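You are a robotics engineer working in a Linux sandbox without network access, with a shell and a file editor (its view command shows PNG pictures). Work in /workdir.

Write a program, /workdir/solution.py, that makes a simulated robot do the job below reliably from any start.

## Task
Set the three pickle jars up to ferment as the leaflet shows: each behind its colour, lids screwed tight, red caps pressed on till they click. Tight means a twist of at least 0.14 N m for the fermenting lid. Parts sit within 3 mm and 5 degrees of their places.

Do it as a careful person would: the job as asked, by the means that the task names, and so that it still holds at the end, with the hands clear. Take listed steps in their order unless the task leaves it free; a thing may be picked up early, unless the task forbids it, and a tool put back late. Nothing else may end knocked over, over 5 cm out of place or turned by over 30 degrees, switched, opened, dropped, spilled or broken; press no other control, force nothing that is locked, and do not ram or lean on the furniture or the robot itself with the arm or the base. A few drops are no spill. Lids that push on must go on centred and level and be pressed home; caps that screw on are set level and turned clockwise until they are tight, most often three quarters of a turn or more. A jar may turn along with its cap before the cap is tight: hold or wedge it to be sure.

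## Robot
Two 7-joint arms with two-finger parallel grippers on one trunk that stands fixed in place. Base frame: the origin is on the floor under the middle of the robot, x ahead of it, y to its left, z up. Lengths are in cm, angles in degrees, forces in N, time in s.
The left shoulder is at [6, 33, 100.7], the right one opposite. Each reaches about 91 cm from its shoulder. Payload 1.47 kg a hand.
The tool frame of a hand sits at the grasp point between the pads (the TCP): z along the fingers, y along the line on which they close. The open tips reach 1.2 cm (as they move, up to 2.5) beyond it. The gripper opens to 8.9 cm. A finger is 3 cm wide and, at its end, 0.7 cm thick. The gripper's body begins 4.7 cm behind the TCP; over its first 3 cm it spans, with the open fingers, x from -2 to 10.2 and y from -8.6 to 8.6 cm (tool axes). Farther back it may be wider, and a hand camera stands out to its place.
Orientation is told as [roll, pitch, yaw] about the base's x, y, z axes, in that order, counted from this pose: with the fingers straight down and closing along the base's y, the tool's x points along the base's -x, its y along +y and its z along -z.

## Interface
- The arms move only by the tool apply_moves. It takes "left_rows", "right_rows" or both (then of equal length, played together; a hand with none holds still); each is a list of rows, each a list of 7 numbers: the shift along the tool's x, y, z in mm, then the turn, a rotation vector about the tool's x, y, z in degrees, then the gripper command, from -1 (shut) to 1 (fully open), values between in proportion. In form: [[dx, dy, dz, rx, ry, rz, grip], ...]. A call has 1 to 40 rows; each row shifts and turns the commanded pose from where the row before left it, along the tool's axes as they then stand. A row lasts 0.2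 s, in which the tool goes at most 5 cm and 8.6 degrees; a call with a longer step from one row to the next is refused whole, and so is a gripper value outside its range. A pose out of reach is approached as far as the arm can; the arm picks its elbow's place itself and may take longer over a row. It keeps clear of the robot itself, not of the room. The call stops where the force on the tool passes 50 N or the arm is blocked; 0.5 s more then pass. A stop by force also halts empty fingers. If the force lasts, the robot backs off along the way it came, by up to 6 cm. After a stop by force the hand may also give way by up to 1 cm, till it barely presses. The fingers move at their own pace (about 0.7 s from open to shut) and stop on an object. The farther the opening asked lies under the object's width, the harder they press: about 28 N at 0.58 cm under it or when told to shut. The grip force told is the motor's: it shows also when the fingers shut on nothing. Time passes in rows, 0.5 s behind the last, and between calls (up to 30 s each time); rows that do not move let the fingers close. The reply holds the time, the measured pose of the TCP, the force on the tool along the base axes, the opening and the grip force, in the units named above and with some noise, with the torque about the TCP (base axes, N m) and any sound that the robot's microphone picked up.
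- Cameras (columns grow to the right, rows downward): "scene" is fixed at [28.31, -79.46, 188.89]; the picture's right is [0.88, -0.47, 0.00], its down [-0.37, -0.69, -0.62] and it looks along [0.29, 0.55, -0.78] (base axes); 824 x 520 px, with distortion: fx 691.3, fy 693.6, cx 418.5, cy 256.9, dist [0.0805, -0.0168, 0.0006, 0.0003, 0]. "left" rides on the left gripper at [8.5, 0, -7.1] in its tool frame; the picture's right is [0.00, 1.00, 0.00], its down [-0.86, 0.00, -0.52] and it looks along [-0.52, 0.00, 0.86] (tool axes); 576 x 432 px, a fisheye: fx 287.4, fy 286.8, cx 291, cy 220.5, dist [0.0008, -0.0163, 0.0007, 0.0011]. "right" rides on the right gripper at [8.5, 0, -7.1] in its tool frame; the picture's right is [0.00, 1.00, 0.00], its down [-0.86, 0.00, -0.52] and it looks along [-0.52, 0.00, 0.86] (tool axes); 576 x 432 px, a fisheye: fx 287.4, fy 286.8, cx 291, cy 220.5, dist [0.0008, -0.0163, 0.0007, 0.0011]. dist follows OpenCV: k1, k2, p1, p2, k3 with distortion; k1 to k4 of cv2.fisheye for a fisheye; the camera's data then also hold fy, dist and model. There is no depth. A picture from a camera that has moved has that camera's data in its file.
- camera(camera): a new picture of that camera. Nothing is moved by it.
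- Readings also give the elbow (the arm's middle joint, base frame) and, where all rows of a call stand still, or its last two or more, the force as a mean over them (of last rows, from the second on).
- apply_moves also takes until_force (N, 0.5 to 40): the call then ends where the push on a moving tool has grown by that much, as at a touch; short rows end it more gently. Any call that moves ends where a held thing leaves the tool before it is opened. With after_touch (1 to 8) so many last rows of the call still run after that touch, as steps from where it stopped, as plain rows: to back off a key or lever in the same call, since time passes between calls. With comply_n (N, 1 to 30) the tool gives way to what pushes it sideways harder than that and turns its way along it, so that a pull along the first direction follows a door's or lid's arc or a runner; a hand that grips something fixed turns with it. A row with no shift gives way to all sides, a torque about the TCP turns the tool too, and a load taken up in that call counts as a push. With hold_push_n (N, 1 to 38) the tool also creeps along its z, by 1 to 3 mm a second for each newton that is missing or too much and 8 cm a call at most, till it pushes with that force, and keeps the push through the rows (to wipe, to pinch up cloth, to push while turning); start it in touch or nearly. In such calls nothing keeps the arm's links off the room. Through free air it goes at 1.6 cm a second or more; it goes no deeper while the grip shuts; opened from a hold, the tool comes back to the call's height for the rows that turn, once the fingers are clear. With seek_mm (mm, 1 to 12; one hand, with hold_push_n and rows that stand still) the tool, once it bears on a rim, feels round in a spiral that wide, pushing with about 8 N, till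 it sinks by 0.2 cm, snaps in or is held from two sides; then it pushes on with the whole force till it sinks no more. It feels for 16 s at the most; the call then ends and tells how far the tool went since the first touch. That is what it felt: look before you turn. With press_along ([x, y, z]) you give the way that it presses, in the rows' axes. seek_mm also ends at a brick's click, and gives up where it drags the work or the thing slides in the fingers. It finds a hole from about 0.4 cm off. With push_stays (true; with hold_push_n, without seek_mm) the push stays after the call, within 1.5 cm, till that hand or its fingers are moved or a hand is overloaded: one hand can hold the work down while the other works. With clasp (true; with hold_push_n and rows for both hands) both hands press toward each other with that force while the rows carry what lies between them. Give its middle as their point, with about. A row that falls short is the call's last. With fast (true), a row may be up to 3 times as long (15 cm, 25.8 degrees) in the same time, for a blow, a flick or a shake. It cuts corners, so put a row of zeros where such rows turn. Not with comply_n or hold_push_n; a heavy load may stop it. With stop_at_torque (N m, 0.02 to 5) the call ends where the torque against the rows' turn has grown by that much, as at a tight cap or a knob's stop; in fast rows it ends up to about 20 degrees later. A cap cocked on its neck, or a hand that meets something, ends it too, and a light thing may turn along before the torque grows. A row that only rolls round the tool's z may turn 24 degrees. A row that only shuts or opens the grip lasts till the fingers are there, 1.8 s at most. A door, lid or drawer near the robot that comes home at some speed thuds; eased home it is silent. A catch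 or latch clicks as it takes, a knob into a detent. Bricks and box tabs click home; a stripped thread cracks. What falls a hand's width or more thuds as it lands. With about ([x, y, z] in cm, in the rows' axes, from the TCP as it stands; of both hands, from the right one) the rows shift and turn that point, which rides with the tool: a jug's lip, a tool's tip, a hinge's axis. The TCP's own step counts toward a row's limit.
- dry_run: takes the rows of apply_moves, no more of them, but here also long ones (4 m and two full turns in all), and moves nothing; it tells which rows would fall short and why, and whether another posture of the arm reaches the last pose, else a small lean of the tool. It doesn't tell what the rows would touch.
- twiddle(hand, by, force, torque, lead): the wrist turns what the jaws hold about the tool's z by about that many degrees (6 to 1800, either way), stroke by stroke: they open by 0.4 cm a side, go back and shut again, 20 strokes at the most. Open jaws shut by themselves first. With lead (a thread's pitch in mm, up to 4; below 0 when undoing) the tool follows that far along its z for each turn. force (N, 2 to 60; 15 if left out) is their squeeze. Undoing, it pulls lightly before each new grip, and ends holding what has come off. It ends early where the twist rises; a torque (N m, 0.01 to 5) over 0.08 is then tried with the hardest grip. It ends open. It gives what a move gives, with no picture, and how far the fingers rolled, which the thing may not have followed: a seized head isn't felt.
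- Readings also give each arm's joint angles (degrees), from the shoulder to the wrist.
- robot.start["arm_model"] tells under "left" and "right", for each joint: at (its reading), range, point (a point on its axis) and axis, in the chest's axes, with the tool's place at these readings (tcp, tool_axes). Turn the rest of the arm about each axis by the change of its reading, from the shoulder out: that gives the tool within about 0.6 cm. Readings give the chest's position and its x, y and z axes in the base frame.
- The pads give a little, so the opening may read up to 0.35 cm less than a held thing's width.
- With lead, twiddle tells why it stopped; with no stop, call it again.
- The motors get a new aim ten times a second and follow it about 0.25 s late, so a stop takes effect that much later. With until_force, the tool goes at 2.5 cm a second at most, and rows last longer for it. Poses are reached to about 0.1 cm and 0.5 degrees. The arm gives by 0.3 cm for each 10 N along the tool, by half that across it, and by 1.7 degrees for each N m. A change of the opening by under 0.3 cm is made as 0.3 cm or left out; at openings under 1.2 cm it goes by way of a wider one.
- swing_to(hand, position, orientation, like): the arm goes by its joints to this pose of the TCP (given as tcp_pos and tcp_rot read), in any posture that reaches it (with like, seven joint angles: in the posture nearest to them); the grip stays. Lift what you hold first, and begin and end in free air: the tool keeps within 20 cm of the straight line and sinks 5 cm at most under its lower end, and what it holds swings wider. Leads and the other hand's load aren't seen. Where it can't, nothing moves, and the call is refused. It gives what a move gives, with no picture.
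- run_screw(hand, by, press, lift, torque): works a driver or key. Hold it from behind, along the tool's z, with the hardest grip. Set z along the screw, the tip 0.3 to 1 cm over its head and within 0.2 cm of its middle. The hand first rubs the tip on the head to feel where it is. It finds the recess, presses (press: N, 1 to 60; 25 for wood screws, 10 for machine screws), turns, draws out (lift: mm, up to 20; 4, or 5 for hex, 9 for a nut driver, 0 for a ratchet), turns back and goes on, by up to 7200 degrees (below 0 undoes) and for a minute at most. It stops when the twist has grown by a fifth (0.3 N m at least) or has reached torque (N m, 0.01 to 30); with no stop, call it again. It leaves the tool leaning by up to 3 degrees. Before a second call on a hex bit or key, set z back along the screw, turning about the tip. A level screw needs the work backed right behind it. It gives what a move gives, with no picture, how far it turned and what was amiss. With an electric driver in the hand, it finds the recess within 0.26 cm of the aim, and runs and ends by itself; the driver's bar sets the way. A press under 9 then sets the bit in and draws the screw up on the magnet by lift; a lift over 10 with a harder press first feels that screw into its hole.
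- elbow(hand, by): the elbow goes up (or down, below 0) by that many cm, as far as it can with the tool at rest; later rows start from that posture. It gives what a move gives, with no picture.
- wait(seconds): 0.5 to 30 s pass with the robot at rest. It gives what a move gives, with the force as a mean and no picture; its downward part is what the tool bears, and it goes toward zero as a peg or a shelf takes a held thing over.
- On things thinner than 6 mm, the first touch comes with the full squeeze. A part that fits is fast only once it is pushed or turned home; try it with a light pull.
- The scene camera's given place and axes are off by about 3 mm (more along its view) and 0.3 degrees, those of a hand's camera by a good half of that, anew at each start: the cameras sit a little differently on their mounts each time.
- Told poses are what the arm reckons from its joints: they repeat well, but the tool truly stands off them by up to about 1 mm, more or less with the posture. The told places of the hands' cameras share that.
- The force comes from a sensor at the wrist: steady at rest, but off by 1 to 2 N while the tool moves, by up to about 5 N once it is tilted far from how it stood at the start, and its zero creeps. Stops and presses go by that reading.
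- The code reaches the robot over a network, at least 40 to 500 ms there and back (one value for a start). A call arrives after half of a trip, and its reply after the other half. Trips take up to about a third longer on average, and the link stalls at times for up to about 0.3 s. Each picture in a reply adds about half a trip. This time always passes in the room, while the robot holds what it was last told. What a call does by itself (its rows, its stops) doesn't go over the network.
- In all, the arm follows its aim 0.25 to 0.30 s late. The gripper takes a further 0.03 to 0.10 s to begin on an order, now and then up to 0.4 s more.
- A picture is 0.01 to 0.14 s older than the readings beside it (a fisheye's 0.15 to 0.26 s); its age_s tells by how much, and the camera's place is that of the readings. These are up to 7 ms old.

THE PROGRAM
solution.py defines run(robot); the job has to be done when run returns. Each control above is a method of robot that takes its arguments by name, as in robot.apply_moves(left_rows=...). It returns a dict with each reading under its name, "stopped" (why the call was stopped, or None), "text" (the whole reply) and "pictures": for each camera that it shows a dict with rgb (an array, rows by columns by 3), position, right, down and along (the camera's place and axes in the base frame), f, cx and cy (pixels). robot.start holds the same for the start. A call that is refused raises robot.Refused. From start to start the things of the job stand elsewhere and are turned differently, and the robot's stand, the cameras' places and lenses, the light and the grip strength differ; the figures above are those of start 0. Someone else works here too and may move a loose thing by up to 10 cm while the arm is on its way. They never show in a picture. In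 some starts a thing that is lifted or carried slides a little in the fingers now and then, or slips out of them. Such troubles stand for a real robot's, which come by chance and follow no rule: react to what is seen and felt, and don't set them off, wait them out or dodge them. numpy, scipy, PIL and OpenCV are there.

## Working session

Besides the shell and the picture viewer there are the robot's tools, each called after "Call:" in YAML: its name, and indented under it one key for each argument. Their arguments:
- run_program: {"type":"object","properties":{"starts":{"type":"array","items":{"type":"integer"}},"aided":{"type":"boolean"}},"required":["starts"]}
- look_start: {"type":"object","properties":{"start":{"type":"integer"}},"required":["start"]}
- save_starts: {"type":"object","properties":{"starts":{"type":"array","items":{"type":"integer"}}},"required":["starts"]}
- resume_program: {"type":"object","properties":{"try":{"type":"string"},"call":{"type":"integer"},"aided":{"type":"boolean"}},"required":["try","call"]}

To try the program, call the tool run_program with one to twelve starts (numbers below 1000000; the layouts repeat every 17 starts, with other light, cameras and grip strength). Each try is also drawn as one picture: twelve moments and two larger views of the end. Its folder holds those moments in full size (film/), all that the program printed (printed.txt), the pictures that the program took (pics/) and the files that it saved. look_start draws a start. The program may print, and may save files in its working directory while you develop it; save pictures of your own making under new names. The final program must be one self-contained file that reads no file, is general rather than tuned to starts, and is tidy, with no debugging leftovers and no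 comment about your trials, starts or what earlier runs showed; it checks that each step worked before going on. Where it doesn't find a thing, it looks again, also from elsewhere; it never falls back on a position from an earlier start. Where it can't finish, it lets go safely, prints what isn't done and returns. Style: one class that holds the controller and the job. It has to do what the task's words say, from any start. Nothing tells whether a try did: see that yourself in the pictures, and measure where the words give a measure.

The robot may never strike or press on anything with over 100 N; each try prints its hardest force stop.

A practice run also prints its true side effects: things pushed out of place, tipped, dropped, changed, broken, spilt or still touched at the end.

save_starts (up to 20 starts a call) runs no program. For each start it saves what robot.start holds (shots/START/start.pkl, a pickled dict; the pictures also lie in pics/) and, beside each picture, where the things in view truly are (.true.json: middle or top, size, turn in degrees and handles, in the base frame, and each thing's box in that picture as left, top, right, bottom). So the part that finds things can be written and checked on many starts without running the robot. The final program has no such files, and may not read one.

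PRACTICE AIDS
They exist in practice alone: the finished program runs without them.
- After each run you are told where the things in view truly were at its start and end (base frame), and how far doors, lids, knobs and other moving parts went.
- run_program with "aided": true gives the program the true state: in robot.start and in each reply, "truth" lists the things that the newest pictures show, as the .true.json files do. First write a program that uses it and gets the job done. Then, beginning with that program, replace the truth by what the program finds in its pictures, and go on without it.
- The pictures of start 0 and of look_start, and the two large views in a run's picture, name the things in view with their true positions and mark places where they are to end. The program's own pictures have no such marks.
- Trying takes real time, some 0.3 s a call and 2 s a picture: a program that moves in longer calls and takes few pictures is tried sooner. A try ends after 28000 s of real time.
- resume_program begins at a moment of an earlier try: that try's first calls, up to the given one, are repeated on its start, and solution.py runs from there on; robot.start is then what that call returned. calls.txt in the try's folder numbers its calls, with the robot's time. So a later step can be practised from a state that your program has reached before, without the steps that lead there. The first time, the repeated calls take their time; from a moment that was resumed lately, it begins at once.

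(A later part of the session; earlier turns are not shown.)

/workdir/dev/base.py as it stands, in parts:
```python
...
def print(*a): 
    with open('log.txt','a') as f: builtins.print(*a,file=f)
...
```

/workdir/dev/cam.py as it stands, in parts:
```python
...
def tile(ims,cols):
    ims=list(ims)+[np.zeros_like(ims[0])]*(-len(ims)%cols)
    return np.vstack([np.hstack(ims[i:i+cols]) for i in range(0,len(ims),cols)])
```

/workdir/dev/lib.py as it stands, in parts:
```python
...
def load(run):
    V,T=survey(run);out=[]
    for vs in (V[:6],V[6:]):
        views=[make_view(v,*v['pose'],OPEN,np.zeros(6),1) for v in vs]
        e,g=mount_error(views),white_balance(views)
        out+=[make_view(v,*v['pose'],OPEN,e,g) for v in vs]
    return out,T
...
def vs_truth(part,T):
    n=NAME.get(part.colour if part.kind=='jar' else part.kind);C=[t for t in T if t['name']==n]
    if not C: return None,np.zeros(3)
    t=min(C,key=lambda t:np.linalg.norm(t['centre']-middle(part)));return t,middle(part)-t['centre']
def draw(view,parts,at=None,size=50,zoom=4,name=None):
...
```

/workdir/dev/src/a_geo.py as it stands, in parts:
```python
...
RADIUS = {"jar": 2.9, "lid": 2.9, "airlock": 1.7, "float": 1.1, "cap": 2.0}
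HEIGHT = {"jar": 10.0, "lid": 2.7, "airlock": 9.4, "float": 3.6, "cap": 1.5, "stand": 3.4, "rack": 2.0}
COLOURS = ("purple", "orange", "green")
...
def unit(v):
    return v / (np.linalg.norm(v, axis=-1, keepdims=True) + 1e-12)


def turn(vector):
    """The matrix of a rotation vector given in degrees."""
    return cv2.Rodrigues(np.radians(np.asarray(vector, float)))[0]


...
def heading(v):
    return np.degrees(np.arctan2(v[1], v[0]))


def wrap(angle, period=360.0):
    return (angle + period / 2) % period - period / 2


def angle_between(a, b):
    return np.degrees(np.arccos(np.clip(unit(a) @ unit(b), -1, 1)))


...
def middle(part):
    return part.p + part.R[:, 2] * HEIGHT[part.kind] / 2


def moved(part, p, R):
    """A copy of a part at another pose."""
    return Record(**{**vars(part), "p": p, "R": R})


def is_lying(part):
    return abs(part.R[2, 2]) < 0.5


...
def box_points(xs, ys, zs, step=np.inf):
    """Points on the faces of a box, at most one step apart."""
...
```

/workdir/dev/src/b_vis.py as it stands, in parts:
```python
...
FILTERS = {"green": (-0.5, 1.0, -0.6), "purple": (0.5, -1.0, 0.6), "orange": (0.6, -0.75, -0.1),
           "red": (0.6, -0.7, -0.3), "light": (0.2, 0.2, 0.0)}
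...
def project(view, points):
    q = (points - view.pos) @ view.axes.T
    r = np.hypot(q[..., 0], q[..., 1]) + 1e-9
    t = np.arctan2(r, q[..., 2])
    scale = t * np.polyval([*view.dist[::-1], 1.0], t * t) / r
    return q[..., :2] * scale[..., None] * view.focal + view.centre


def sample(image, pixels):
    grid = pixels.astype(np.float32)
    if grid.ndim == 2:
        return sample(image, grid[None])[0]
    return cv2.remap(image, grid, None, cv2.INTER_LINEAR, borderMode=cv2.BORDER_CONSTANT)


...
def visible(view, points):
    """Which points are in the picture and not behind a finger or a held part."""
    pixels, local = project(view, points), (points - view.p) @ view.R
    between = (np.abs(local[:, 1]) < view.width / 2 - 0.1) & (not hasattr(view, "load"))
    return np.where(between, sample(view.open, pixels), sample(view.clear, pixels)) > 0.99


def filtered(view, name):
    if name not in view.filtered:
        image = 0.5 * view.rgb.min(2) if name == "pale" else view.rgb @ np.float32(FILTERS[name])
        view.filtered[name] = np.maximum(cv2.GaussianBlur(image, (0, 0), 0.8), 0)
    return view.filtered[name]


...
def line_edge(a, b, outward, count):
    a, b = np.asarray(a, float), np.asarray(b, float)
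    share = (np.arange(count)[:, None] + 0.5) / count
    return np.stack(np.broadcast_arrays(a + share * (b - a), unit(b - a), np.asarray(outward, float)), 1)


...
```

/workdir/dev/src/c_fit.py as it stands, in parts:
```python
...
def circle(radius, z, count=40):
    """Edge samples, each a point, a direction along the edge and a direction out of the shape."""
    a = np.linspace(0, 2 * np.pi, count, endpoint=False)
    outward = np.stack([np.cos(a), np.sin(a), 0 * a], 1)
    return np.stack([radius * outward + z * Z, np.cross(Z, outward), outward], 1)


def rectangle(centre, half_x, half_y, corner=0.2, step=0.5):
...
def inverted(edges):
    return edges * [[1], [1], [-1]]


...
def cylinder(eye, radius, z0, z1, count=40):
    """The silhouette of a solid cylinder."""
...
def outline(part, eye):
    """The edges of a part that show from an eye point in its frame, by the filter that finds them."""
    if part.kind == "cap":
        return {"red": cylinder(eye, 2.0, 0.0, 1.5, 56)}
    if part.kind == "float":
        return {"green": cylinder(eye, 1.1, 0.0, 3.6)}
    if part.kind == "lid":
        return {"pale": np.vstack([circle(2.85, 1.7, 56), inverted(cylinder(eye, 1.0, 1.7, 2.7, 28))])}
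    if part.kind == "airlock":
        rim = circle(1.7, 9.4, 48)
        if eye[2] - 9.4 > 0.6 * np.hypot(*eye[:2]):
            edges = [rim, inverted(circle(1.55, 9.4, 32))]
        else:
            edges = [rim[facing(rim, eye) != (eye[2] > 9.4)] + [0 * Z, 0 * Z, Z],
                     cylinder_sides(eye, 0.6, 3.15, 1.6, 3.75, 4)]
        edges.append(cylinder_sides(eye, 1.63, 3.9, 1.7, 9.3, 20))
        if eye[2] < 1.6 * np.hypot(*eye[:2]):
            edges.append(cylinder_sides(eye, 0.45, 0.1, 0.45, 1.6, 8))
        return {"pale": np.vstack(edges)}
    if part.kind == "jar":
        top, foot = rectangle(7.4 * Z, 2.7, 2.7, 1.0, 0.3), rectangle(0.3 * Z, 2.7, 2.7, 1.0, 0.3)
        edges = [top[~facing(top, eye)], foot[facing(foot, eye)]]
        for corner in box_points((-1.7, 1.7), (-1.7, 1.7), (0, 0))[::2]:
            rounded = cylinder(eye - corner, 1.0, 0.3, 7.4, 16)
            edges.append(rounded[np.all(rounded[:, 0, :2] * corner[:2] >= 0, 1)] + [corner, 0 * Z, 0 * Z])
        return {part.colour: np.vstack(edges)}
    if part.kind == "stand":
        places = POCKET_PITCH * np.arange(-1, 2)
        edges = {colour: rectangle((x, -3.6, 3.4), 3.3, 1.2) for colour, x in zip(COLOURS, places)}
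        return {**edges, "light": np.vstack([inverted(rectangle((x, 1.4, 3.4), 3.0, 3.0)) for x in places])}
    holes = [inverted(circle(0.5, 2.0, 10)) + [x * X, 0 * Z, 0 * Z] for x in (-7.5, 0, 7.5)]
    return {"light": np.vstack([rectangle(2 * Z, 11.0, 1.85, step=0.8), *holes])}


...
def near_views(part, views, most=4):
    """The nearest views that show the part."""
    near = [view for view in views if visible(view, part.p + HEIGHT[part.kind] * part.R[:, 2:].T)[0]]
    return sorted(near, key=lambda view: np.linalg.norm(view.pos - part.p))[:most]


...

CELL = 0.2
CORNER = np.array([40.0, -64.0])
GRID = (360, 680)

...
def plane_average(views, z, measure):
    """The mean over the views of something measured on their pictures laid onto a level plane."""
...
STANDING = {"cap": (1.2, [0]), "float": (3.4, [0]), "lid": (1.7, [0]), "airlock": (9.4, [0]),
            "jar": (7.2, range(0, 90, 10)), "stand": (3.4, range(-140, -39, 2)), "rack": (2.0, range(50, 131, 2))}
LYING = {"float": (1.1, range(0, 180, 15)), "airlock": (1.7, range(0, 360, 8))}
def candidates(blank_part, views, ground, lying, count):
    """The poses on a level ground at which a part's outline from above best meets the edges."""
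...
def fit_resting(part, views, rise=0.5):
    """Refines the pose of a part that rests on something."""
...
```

View /workdir/dev/a.png

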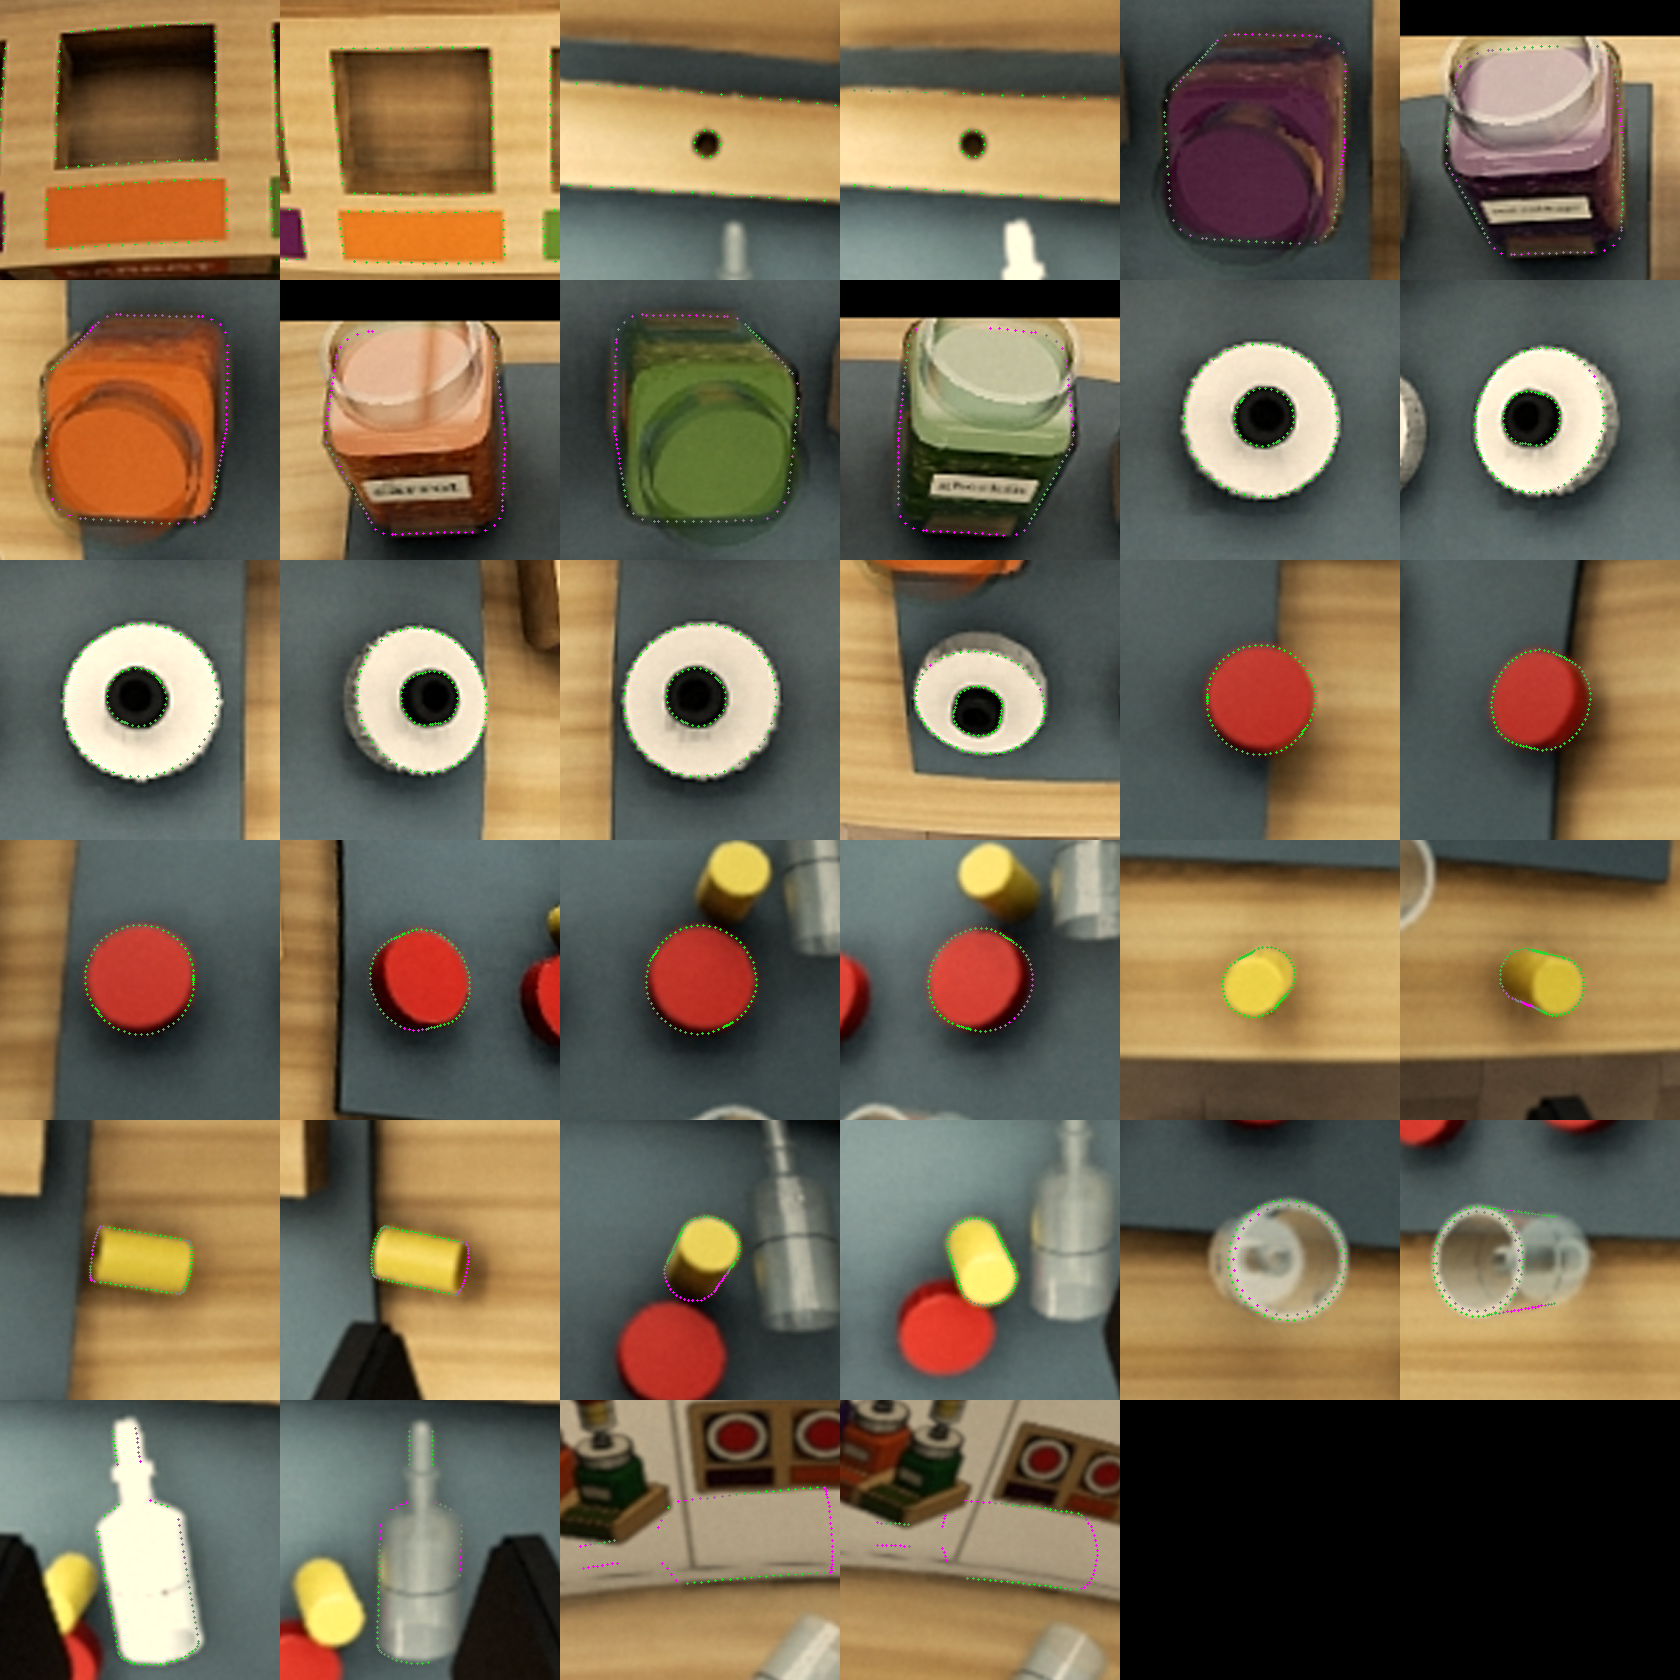

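```bash
cd /workdir && python3 - <<'E'
import re
def sub(f,a,b):
    s=open(f).read(); assert a in s,(f,a); open(f,'w').write(s.replace(a,b))
sub('dev/src/b_vis.py','''        image = 0.5 * view.rgb.min(2) if name == "pale" else view.rgb @ np.float32(FILTERS[name])
''','''        if name == "pale":
            channels = cv2.split(view.rgb)
            image = np.min(channels, 0) - 0.42 * np.max(channels, 0)
        else:
            image = view.rgb @ np.float32(FILTERS[name])
''')
sub('dev/src/a_geo.py','"rack": 2.0}','"rack": 2.0,\n          "leaflet": 0.0}')
f='dev/src/c_fit.py'
sub(f,'circle(2.85, 1.7, 56), inverted(cylinder(eye, 1.0, 1.7, 2.7, 28))','circle(2.88, 1.6, 56), inverted(cylinder(eye, 1.0, 1.6, 2.65, 28))')
s=open(f).read()
a=s.index('        top, foot = rectangle(7.4');b=s.index('        return {part.colour')
s=s[:a]+'''        corners = circle(1.0, 7.2, 20)
        corners = corners[np.abs(corners[:, 0, :2]).min(1) > 0.1]
        corners[:, 0, :2] += 1.7 * np.sign(corners[:, 0, :2])
        edges = [rectangle(7.2 * Z, 2.7, 2.7, 1.0, 0.3), corners]
'''+s[b:]
s=s.replace('''    holes = [inv''','''    if part.kind == "leaflet":
        sides = [line_edge((s * 21, 0, 0), (s * 21, 1.5, 2.6), s * X, 6) for s in (1, -1)]
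        return {"pale": np.vstack([line_edge(-21 * X, 21 * X, -Y, 60), *sides])}
    holes = [inv''')
s=s.replace('''CELL = 0.2
CORNER = np.array([40.0, -64.0])
GRID = (360, 680)''','''CELL = 0.2
CORNER = np.array([44.0, -54.0])
GRID = (300, 610)''')
s=s.replace('''"stand": (3.4, range(-140, -39, 2)), "rack": (2.0, range(50, 131, 2))}''','''"stand": (3.4, range(-135, -44, 3)),
            "rack": (2.1, range(-135, -44, 3)), "leaflet": (0.0, np.arange(-135, -44, 1.5))}''')
s=s.replace("circle(0.5, 2.0, 10)","circle(0.5, 2.1, 10)").replace("rectangle(2 * Z","rectangle(2.1 * Z")
s+='''
# Middle and half width of the hue, and the range of the saturation, of each coloured part.
TINT = {"cap": (3, 13, 0.5, 1), "float": (48, 17, 0.35, 1), "lid": (0, 180, 0, 0.35), "airlock": (0, 180, 0, 0.45),
        "purple": (320, 35, 0.1, 1), "orange": (24, 14, 0.2, 1), "green": (85, 38, 0.1, 1)}
LEAST_SCORE = 0.3


def right_colour(part, views):
    name = part.colour or part.kind
    if name not in TINT:
        return True
    spots = circle(0.7 * RADIUS[part.kind], STANDING[part.kind][0] * (0.6 if is_lying(part) else 1), 12)[:, 0]
    points = part.p + spots @ part.R.T
    rgb = np.median(np.vstack([sample(view.rgb, project(view, points)) for view in views]), 0)
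    hue, saturation, _ = cv2.cvtColor(rgb[None, None], cv2.COLOR_RGB2HSV)[0, 0]
    mid, spread, low, high = TINT[name]
    return abs(wrap(hue - mid)) <= spread and low <= saturation <= high


def spine(part):
    """Points along the thick stretch of a part's axis."""
    shares = (0.55, 0.7, 0.85) if part.kind == "airlock" else (0.25, 0.5, 0.75)
    return part.p + HEIGHT[part.kind] * np.outer(shares, part.R[:, 2])


def overlaps(part, other):
    """Whether a part would take the place of another thing, seen from above."""
    x, y, _ = (middle(part) - other.p) @ other.R
    if other.kind == "leaflet":
        return abs(x) < 22 and y > -0.5
    if other.kind in ("stand", "rack"):
        return abs(x) < 12 and abs(y) < (5 if other.kind == "stand" else 1) and part.p[2] < other.p[2] + 1.8
    if part.kind not in RADIUS:
        return False
    gap = np.linalg.norm(spine(part)[:, None, :2] - spine(other)[:, :2], axis=2).min()
    return gap < 0.75 * (RADIUS[part.kind] + RADIUS[other.kind])


def search(kind, colour, count, views, grounds, known):
    """Finds up to count parts of a kind that rest on one of the grounds, beside the known things."""
    trials, found = [], []
    for lying in (False, True)[:1 + (kind in LYING)]:
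        for ground in grounds:
            for part in candidates(Record(kind=kind, colour=colour), views, ground, lying, 2 * count + 6):
                near = near_views(part, views)
                if near and not any(overlaps(part, other) for other in known) and right_colour(part, near):
                    trials.append(fit_resting(part, near))
    for part in sorted(trials, key=lambda part: -part.score):
        if part.score > LEAST_SCORE and len(found) < count and not any(overlaps(part, o) for o in known + found):
            found.append(part)
    return found

'''
open(f,'w').write(s)
E
cat > dev/sub.py <<'E'
def sub(f,a,b,n=1):
    f='/workdir/dev/src/'+f if '/' not in f else f
    s=open(f).read(); assert a in s,(f,a[:80]); assert n==0 or s.count(a)==n,(f,s.count(a),a[:80]); open(f,'w').write(s.replace(a,b))
def between(f,a,b,new):
    f='/workdir/dev/src/'+f
    s=open(f).read(); i=s.index(a); j=s.index(b,i+1) if b else len(s); open(f,'w').write(s[:i]+new+s[j:])
E
cat > dev/t2.py <<'E'
import sys,time; sys.path.insert(0,'dev')
import lib; from lib import *
from multiprocessing import Pool
cv2.setNumThreads(1)
lib.LEAST_SCORE=.1
def one(run):
    views,T=load(run);known=[];out=run;t0=time.time();E=[]
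    for kind,col,n,G in [('leaflet',None,1,[74]),('stand',None,1,[74]),('rack',None,1,[75]),('jar','purple',1,[75]),('jar','orange',1,[75]),('jar','green',1,[75]),('lid',None,3,[74,75]),('cap',None,3,[74,75]),('float',None,3,[74,75]),('airlock',None,3,[74,75])]:
        F=search(kind,col,n+(kind in RADIUS),views,G,known);known+=F[:n]
        out+=' |'+(col or kind)[:3]+' '+' '.join('%d'%(100*c.score) for c in F[:n])+''.join(' (%d)'%(100*c.score) for c in F[n:])
        for c in F[:n]:
            t,d=vs_truth(c,T)
            if t:
                E.append((kind+'LS'[not is_lying(c)],d,angle_between(c.R[:,2],Z)-t['tilt'],c.p[1]>8,run))
                if abs(d).max()>.35: out+=f' !!{middle(c)}{d}'
    pickle.dump(known,open(f'runs/{run}/found.pkl','wb'))
    return out+' %.0fs'%(time.time()-t0),E
runs=sys.argv[1:] or [f'009_start{s}' for s in range(12)];EE=[]
for o,E in Pool(2).imap(one,runs):
    print(o);EE+=E
    print('      mean err R',np.median([e[1] for e in E if not e[3]],0),'L',np.median([e[1] for e in E if e[3]],0))
for k in sorted({e[0] for e in EE}):
    D=np.array([[*e[1],e[2]] for e in EE if e[0]==k and abs(e[1]).max()<1]);print(k,len(D),D.mean(0),D.std(0),abs(D).max(0))
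E
OMP_NUM_THREADS=1 OPENBLAS_NUM_THREADS=1 python3 dev/t2.py
```

```text
009_start0 |lea 69 |sta 83 |rac 89 |pur 62 |ora 67 (15) |gre 61 |lid 86 85 85 (14) |cap 77 76 76 |flo 69 68 64 (23) |air 62 60 59 (32) 13s
      mean err R [-0.03  0.09 -0.08] L [ 0.02  0.06 -0.09]
009_start1 |lea 64 |sta 85 |rac 85 |pur 68 |ora 59 (20) |gre 54 |lid 88 87 87 (14) |cap 77 73 71 (13) |flo 74 60 57 (24) |air 61 53 49 (49) 14s
      mean err R [ 0.12  0.05 -0.04] L [ 0.06  0.1  -0.06]
009_start2 |lea 74 |sta 80 |rac 75 |pur 59 |ora 65 (10) !![75.6  54.83 79.62][ 0.1   0.03 -0.38] |gre 68 |lid 85 85 85 (12) |cap 80 75 74 |flo 70 68 68 (24) |air 66 59 51 (38) 14s
      mean err R [ 0.11  0.01 -0.09] L [ 0.09 -0.03 -0.14]
009_start3 |lea 73 |sta 78 |rac 63 |pur 56 |ora 57 (14) |gre 51 (10) |lid 87 87 86 (13) |cap 75 72 69 |flo 78 63 61 (22) |air 82 62 59 (29) 13s
      mean err R [ 0.03  0.12 -0.05] L [ 0.01 -0.01 -0.09]
009_start4 |lea 80 |sta 80 |rac 82 |pur 60 |ora 57 (10) !![73.33 34.78 79.59][-0.07  0.08 -0.41] |gre 60 !![75.36 27.38 79.64][-0.04  0.08 -0.36] |lid 86 86 84 |cap 72 72 69 |flo 68 67 42 (20) |air 66 62 58 (36) 12s
      mean err R [ 0.07  0.04 -0.07] L [-0.07  0.1  -0.26]
009_start5 |lea 76 |sta 76 |rac 87 |pur 57 |ora 59 (18) |gre 53 |lid 87 85 83 (20) |cap 71 70 69 |flo 68 66 46 (25) |air 62 56 51 (32) 12s
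      mean err R [ 0.03 -0.02 -0.03] L [-0.1  -0.   -0.03]
009_start6 |lea 84 |sta 81 |rac 82 |pur 67 |ora 70 (10) |gre 62 |lid 90 90 89 (15) |cap 74 73 71 |flo 72 67 66 (21) |air 60 57 48 (33) 13s
      mean err R [ 0.04  0.12 -0.03] L [-0.01  0.03 -0.09]
009_start7 |lea 69 |sta 80 |rac 80 |pur 59 |ora 68 (12) !![73.74 50.7  79.62][-0.06 -0.1  -0.38] |gre 56 |lid 87 87 86 (26) |cap 73 72 69 |flo 71 68 67 (31) |air 79 77 57 (25) 13s
      mean err R [ 0.01  0.09 -0.05] L [-0.02 -0.1  -0.11]
009_start8 |lea 78 |sta 84 |rac 85 |pur 65 |ora 67 (13) |gre 66 |lid 89 89 88 (20) |cap 80 77 72 |flo 74 67 62 (27) |air 70 65 65 (33) 13s
      mean err R [ 0.07  0.08 -0.1 ] L [-0.    0.07 -0.07]
009_start9 |lea 84 |sta 82 |rac 84 |pur 67 |ora 62 (19) !![73.65 45.74 79.55][-0.05 -0.06 -0.45] |gre 57 |lid 87 87 87 |cap 78 76 67 |flo 74 62 62 (26) |air 61 57 57 (36) 14s
      mean err R [ 0.   -0.04 -0.04] L [-0.03 -0.   -0.17]
009_start10 |lea 79 |sta 83 |rac 77 |pur 64 |ora 69 (10) |gre 66 |lid 87 86 85 (15) |cap 80 74 71 |flo 73 72 69 (26) |air 56 54 49 (37) 13s
      mean err R [ 0.07  0.07 -0.07] L [ 0.09  0.1  -0.07]
009_start11 |lea 76 |sta 82 |rac 89 |pur 64 |ora 54 (16) !![72.85 46.26 79.61][-0.05 -0.04 -0.39] |gre 63 |lid 88 87 86 (14) |cap 78 74 73 |flo 74 72 70 (27) |air 80 53 53 (33) 15s
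      mean err R [ 0.07  0.08 -0.06] L [-0.03  0.01 -0.05]
airlockL 9 [ 0.07  0.06 -0.11 -0.28] [0.05 0.06 0.04 0.15] [0.17 0.16 0.17 0.66]
airlockS 27 [ 0.01  0.05 -0.08  0.  ] [0.05 0.06 0.06 0.  ] [0.12 0.15 0.26 0.  ]
capS 36 [ 0.06  0.06 -0.03  2.55] [0.05 0.06 0.04 1.34] [0.15 0.19 0.17 5.  ]
floatL 3 [ 0.04  0.02  0.04 -0.07] [0.09 0.1  0.05 0.83] [0.16 0.15 0.11 1.08]
floatS 33 [ 0.07  0.07 -0.08  0.  ] [0.04 0.05 0.05 0.  ] [0.14 0.16 0.16 0.  ]
jarS 36 [-0.    0.02 -0.25  0.  ] [0.06 0.06 0.09 0.  ] [0.13 0.14 0.45 0.  ]
lidS 36 [ 0.02  0.03 -0.03  0.  ] [0.07 0.07 0.06 0.  ] [0.16 0.18 0.17 0.  ]
standS 12 [-0.11  0.03 -0.09  0.  ] [0.05 0.06 0.06 0.  ] [0.2  0.1  0.23 0.  ]
```

```bash
cd /workdir && sed -i 's/7\.2/7.0/g' dev/src/c_fit.py && cat > dev/t1.py <<'E'
import sys,time; sys.path.insert(0,'dev')
import lib; from lib import *
ims=[]
for s in (1,2):
    run=f'009_start{s}';views,T=load(run);K=pickle.load(open(f'runs/{run}/found.pkl','rb'))
    c=search('airlock',None,1,views,[74,75],K)[0];print(middle(c),c.score,K[0].p,heading(K[0].R[:,0]))
    ims+=[draw(v,[c],size=56,zoom=2.5) for v in (near_views(c,views)*3)[:3]]
for s in (0,1,9):
    run=f'009_start{s}';views,T=load(run);K=pickle.load(open(f'runs/{run}/found.pkl','rb'))
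    c=[k for k in K if k.kind=='float' and is_lying(k)][0];print(heading(c.R[:,2]),vs_truth(c,T)[0]['yaw']-90)
    vs=sorted(near_views(c,views,12),key=lambda v:unit(v.pos-middle(c))@c.R[:,2]);vs=vs[:3]+vs[-3:]
    print([round(unit(v.pos-middle(c))@c.R[:,2],2) for v in vs])
    ims+=[draw(v,[],at=middle(c),size=28,zoom=5) for v in vs]
cv2.imwrite('dev/a.png',tile(ims,6))
E
python3 dev/t1.py
```

```text
[ 94.24 -19.62  76.78] 0.49499922133837293 [95.   58.81 73.69] -89.99999995703173
[ 86.5  -17.64  76.71] 0.38956571662465456 [ 90.89 -10.32  74.52] -88.49999898682206
93.30049846573263 -268.0
[np.float64(0.06), np.float64(0.1), np.float64(0.5), np.float64(0.55), np.float64(0.74), np.float64(0.78)]
80.14275546339222 80.0
[np.float64(-0.41), np.float64(-0.31), np.float64(0.08), np.float64(0.62), np.float64(0.71), np.float64(0.81)]
1.2635789806657027 -180.0
[np.float64(-0.52), np.float64(-0.01), np.float64(0.0), np.float64(0.0), np.float64(0.02), np.float64(0.02)]
```

View /workdir/dev/a.png

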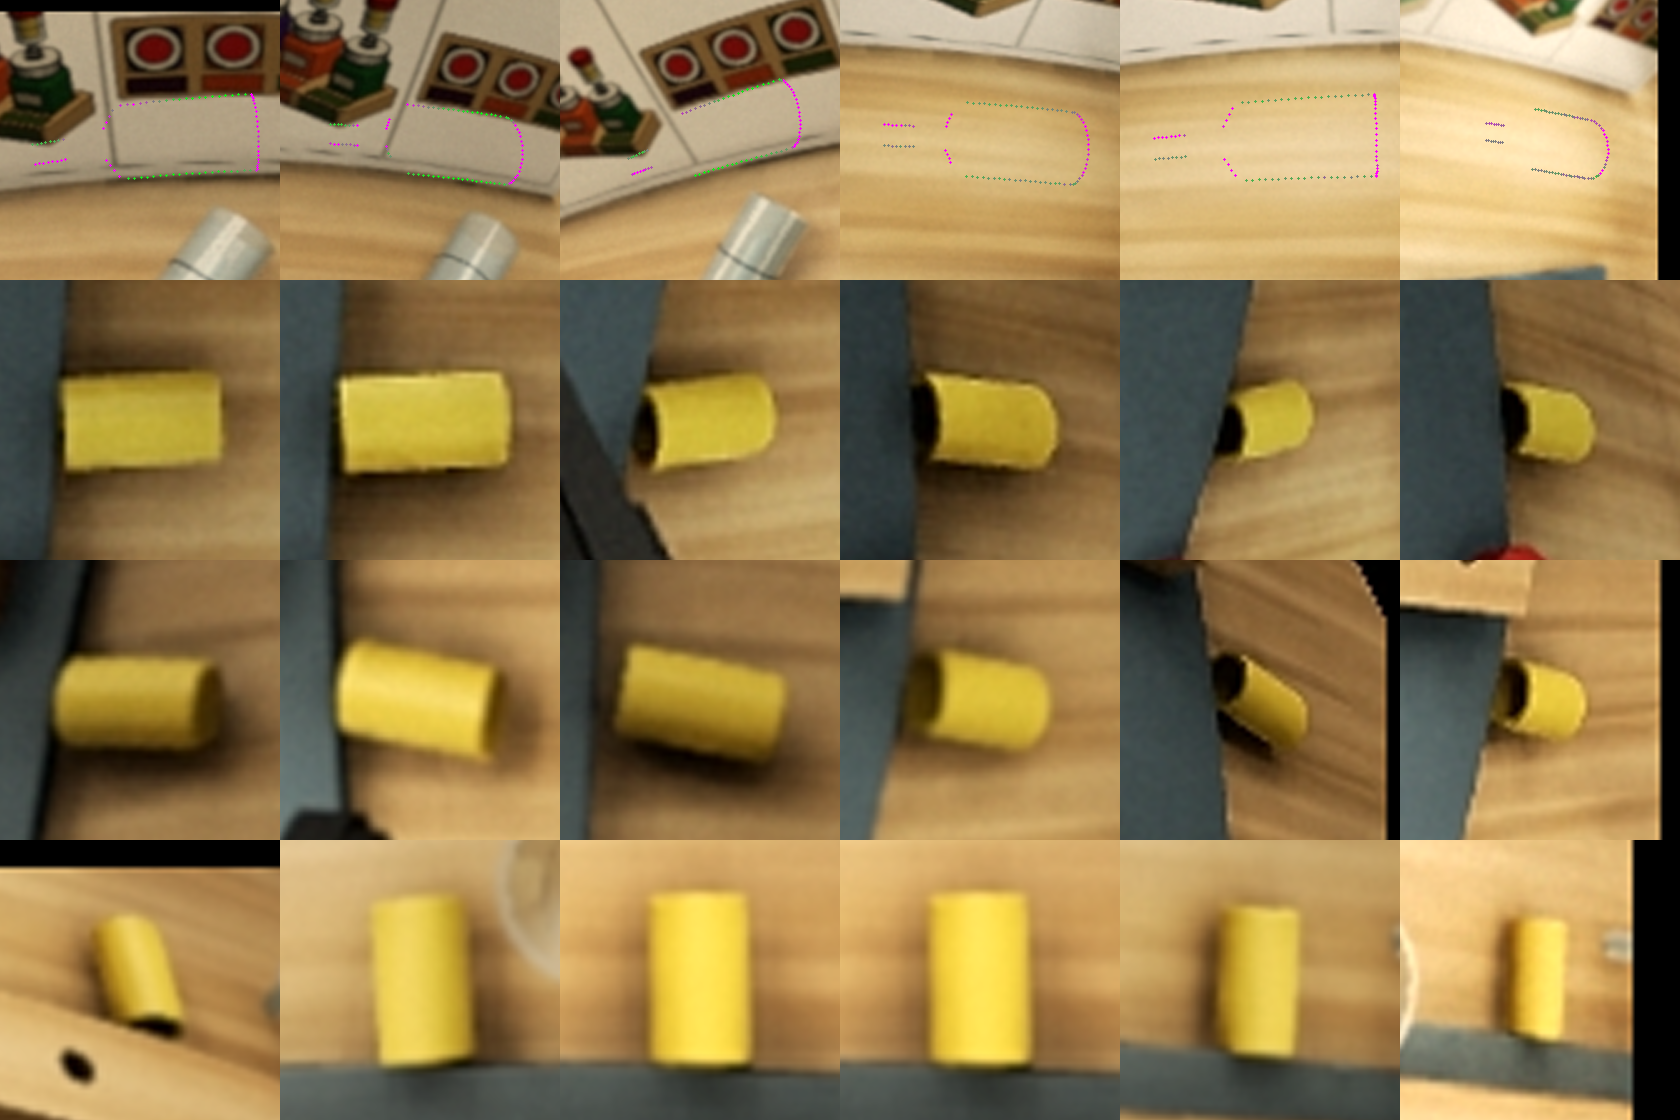

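```bash
cd /workdir && python3 - <<'E'
import sys; sys.path.insert(0,'dev')
from sub import *
sub('b_vis.py','np.min(channels, 0) - 0.42 * np.max(channels, 0)','0.6 * np.min(channels, 0) - 0.25 * np.max(channels, 0)')
between('c_fit.py','# Middle and half width','def spine','''# Middle and half width of the hue, and the range of the saturation, of each kind of surface.
TINT = {"cap": (3, 13, 0.5, 1), "float": (48, 17, 0.35, 1), "lid": (0, 180, 0, 0.33),
        "airlock": (0, 180, 0, 0.33), "leaflet": (0, 180, 0, 0.36),
        "purple": (320, 35, 0.1, 1), "orange": (24, 14, 0.2, 1), "green": (85, 38, 0.1, 1)}
LEAST_SCORE = 0.3


def right_colour(part, views):
    name = part.colour or part.kind
    if name not in TINT:
        return True
    if part.kind == "leaflet":
        spots = np.linspace((-19, 0.6, 1.0), (19, 0.6, 1.0), 20)
    elif part.kind == "airlock" or is_lying(part):
        spots = circle(0.5 * RADIUS[part.kind], 0.53 * HEIGHT[part.kind], 12)[:, 0]
    else:
        spots = circle(0.7 * RADIUS[part.kind], STANDING[part.kind][0], 12)[:, 0]
    points = part.p + spots @ part.R.T
    rgb = np.median(np.vstack([sample(view.rgb, project(view, points)) for view in views[:3]]), 0)
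    hue, saturation, _ = cv2.cvtColor(rgb[None, None], cv2.COLOR_RGB2HSV)[0, 0]
    part.hsv = np.array([hue, saturation, _])
    mid, spread, low, high = TINT[name]
    return abs(wrap(hue - mid)) <= spread and low <= saturation <= high


''')
sub('dev/t2.py',"        for c in F[:n]:\n","        if kind in('leaflet','airlock'): out+=' sat'+str([int(100*c.hsv[1]) for c in F])+(str(F[0].p) if kind=='leaflet' and F else '')\n        for c in F[:n]:\n")
sub('dev/t2.py',"    print('      mean","    0 and print('      mean")
E
export OMP_NUM_THREADS=1 OPENBLAS_NUM_THREADS=1; python3 dev/t2.py
```

```text
009_start0 |lea 67 sat[22][ 89.11 -25.2   74.49] |sta 83 |rac 89 |pur 62 |ora 67 (14) |gre 61 |lid 83 82 82 |cap 77 76 76 |flo 69 68 64 (23) |air 58 58 57 sat[11, 6, 6] 11s
009_start1 |lea 62 sat[26][92.9  -8.45 74.56] |sta 85 |rac 85 |pur 68 |ora 59 (15) |gre 54 (12) |lid 85 85 84 |cap 77 73 71 |flo 74 60 57 (24) |air 57 49 46 (22) sat[13, 10, 9, 8] 11s
009_start2 |lea 71 sat[16][ 90.89 -10.32  74.53] |sta 80 |rac 75 |pur 59 |ora 65 (10) |gre 68 |lid 82 81 81 |cap 80 75 74 |flo 70 68 68 (24) |air 62 54 47 (23) sat[6, 10, 16, 32] 12s
009_start3 |lea 68 sat[22][ 92.5  -20.68  74.41] |sta 78 |rac 63 |pur 56 |ora 57 |gre 51 |lid 84 84 82 |cap 75 72 69 |flo 78 63 61 (22) |air 79 60 58 (11) sat[5, 4, 3, 6] 11s
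009_start4 |lea 76 sat[15][ 93.89 -31.11  74.46] |sta 80 |rac 82 |pur 60 (12) |ora 57 |gre 60 |lid 82 82 80 |cap 72 72 69 |flo 68 67 42 (20) |air 61 59 54 (31) sat[7, 9, 7, 25] 11s
009_start5 |lea 73 sat[15][ 94.4  -20.63  74.53] |sta 76 |rac 87 |pur 57 |ora 59 |gre 53 |lid 84 83 80 (14) |cap 71 70 69 |flo 68 66 46 (25) |air 56 50 48 (26) sat[10, 13, 11, 31] 12s
009_start6 |lea 79 sat[24][ 94.7  -11.93  74.56] |sta 81 |rac 82 |pur 67 |ora 70 |gre 62 |lid 87 87 86 (13) |cap 74 73 71 |flo 72 67 66 (21) |air 57 55 45 (22) sat[6, 5, 8, 9] 12s
009_start7 |lea 66 sat[18][ 87.31 -16.35  74.51] |sta 80 |rac 80 |pur 59 |ora 68 |gre 56 |lid 84 84 82 (22) |cap 73 72 69 |flo 71 68 67 (31) |air 75 73 53 (21) sat[11, 12, 16, 6] 11s
009_start8 |lea 74 sat[22][ 93.25 -20.19  74.51] |sta 84 |rac 85 |pur 65 |ora 68 (13) |gre 66 |lid 86 86 85 (18) |cap 80 77 72 |flo 74 67 62 (27) |air 66 62 61 (18) sat[8, 12, 10, 15] 11s
009_start9 |lea 79 sat[27][ 92.96 -18.12  74.44] |sta 82 |rac 84 |pur 67 |ora 49 (19) |gre 58 (11) |lid 83 83 83 |cap 78 76 67 |flo 74 62 62 (26) |air 58 54 52 (33) sat[15, 17, 24, 10] 11s
009_start10 |lea 74 sat[25][ 90.6  -25.24  74.52] |sta 83 |rac 77 |pur 64 |ora 69 (11) |gre 66 |lid 83 82 82 |cap 80 74 71 |flo 73 72 69 (26) |air 51 50 45 (33) sat[13, 8, 9, 10] 11s
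009_start11 |lea 73 sat[26][ 91.98 -18.76  73.95] |sta 82 |rac 89 |pur 64 |ora 54 (18) |gre 63 |lid 85 84 83 (13) |cap 78 74 73 |flo 74 72 70 (27) |air 77 50 50 sat[18, 15, 16] 11s
airlockL 9 [ 0.07  0.06 -0.11 -0.33] [0.04 0.06 0.04 0.18] [0.17 0.15 0.17 0.77]
airlockS 27 [ 0.01  0.05 -0.08  0.  ] [0.05 0.06 0.06 0.  ] [0.12 0.15 0.26 0.  ]
capS 36 [ 0.06  0.06 -0.03  2.55] [0.05 0.06 0.04 1.34] [0.15 0.19 0.17 5.  ]
floatL 3 [ 0.04  0.02  0.04 -0.07] [0.09 0.1  0.05 0.83] [0.16 0.15 0.11 1.08]
floatS 33 [ 0.07  0.07 -0.08  0.  ] [0.04 0.05 0.05 0.  ] [0.14 0.16 0.16 0.  ]
jarS 36 [-0.    0.02 -0.05  0.  ] [0.06 0.06 0.09 0.  ] [0.13 0.14 0.26 0.  ]
lidS 36 [ 0.02  0.03 -0.03  0.  ] [0.07 0.07 0.06 0.  ] [0.16 0.18 0.17 0.  ]
standS 12 [-0.11  0.03 -0.09  0.  ] [0.05 0.06 0.06 0.  ] [0.2  0.1  0.23 0.  ]
```

```bash
cd /workdir
sed -i 's/"leaflet": (0, 180, 0, 0.36)/"leaflet": (0, 180, 0, 0.42)/; s/^LEAST_SCORE = 0.3/LEAST_SCORE = 0.34/' dev/src/c_fit.py
cat >> dev/src/c_fit.py <<'E'

def face_label(jar, views, others):
    """The jar with its frame turned so that its label lies on the -y side, like the stand's colours."""
    marks = []
    for quarter in range(4):
        R = jar.R @ turn(90 * quarter * Z)
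        label, plain = (jar.p + box_points((-1.5, 1.5), (-2.9, -2.9), zs, 0.6) @ R.T for zs in ((4.4, 5.6), (2, 3)))
        contrasts = []
        for view in views:
            ray = view.pos - label.mean(0)
            line = label.mean(0) + np.outer(np.linspace(0, 2.5, 8), ray / ray[2])
            hidden = any(np.abs((line - o.p) @ o.R)[:, :2].max(1).min() < 2.8 for o in others if o is not jar)
            if unit(ray) @ R[:, 1] < -0.22 and not hidden and visible(view, np.vstack([label, plain])).all():
                bright, dark = (sample(filtered(view, "pale"), project(view, s)).mean() for s in (label, plain))
                contrasts.append(bright - dark)
        marks.append(max(contrasts, default=6.0))
    jar.marks = marks
    return moved(jar, jar.p, jar.R @ turn(90 * np.argmax(marks) * Z))


def end_shade(part, views, top):
    """How bright one end of a lying float is beside its side, or None if no view shows that end."""
    end, outward = part.p + top * HEIGHT["float"] * part.R[:, 2], (2 * top - 1) * part.R[:, 2]
    points = np.array([end + 0.1 * Z, middle(part) + RADIUS["float"] * Z])
    shades = [np.divide(*sample(view.rgb, project(view, points))[:, 1] + 1) for view in views
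              if 0.4 < unit(view.pos - end) @ outward < 0.85 and visible(view, points).all()]
    return np.median(shades) if shades else None


def open_end_down(part, views):
    """A lying float with its foot at the darker end, which is the open one."""
    foot, top = (end_shade(part, views, top) or 0.4 for top in (False, True))
    if foot <= top:
        return part
    return moved(part, part.p + HEIGHT["float"] * part.R[:, 2], turn(180 * Z) @ part.R)


def ground_heights(views, table):
    """The height of the table, of the blue mats on it and of any heap of cloth."""
    def share(z, test):
        return plane_average(views, z, lambda view, pixels: np.float32(test(view, pixels))[..., None])[..., 0]

    def bluish(view, pixels):
        rgb = sample(view.rgb, pixels)
        return rgb[..., 2] > 1.02 * rgb[..., 0]

    heights = np.full(GRID, table, np.float32)
    disc = cv2.getStructuringElement(cv2.MORPH_ELLIPSE, (5, 5))
    mats = cv2.morphologyEx(np.uint8(share(table + 1, bluish) > 0.5), cv2.MORPH_OPEN, disc)
    return mats, share(table + 2, lambda view, pixels: sample(filtered(view, "green"), pixels) > 0.13 * sample(view.rgb, pixels)[..., 1])

E
cat > dev/t1.py <<'E'
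import sys,time; sys.path.insert(0,'dev')
import lib; from lib import *
ims=[]
for s in range(12):
    run=f'009_start{s}';views,T=load(run);K=pickle.load(open(f'runs/{run}/found.pkl','rb'))
    J=[k for k in K if k.kind=='jar'];o=''
    for j in J:
        f=face_label(j,views,J);o+=f"{np.round(f.marks)} {wrap(heading(f.R[:,0])-vs_truth(f,T)[0]['yaw']):.1f} | "
    for c in K:
        if c.kind=='float' and is_lying(c): o+=f'{end_shade(c,views,0)} {end_shade(c,views,1)}'
    print(s,o)
    m,c=ground_heights(views,74)
    im=plane_average(views,75,lambda v,p:sample(v.rgb,p))[...,::-1]*.7;im[...,0]+=m*120;im[...,2]+=(c>.5)*120
    ims.append(cv2.resize(np.clip(im,0,255).astype(np.uint8)[::-1,::-1],None,fx=.9,fy=.9))
cv2.imwrite('dev/a.png',tile(ims,3))
E
python3 dev/t1.py
```

```text
0 [ 0.  6. -0. 39.] -0.3 | [-0.  6. -3. 28.] 0.0 | [-1.  6. -1. 37.] -1.0 | None 0.022382449358701706
1 [ 0.  2. -3. 24.] 0.4 | [-0. -0.  6. 28.] 0.4 | [-1. -1.  6. 29.] 0.0 | None 0.035378120839595795
2 [ 0.  6. -4. 29.] 0.2 | [ 0.  6.  6. 27.] 0.0 | [-6.  6. -0. 23.] 0.0 | 
3 [-2. 17. -0.  0.] -0.4 | [ 0. -0.  6. 21.] 0.4 | [-0. -5. -2. 28.] -0.3 | 
4 [ 0.  6. -0. 25.] 0.6 | [ 0. 22. -0.  0.] -0.5 | [ 0.  6. -0. 19.] 0.6 | 
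5 [ 0. -5. -2. 36.] -0.1 | [ 0. 24. -0.  2.] -0.2 | [-2. 20. -2. -0.] 0.1 | 
6 [-0.  6. -5. 23.] -0.2 | [ 0.  6.  6. 21.] -0.7 | [-0.  6.  6. 20.] -0.4 | 
7 [-4.  3. -1.  1.] -0.4 | [-0.  6.  6. 22.] 0.1 | [-7.  6.  6. 16.] -0.4 | 
8 [-0. -1. 21.  0.] 0.0 | [-0.  6.  6. 21.] 0.5 | [ 0. 15. -4.  0.] -0.3 | 
9 [30. -3. -0.  0.] 0.8 | [-0.  6.  6. 25.] 1.1 | [-1.  6. -5. 20.] -0.2 | 0.04345152899622917 None
10 [ 0. 24.  1.  0.] 0.4 | [ 0.  6. -1. 20.] 0.2 | [-0.  6. -1. 21.] 0.1 | 
11 [ 0. -2. 14. -1.] 0.3 | [-0. -1.  6. 27.] 0.7 | [-0.  6. -4. 16.] 0.1 | 
```

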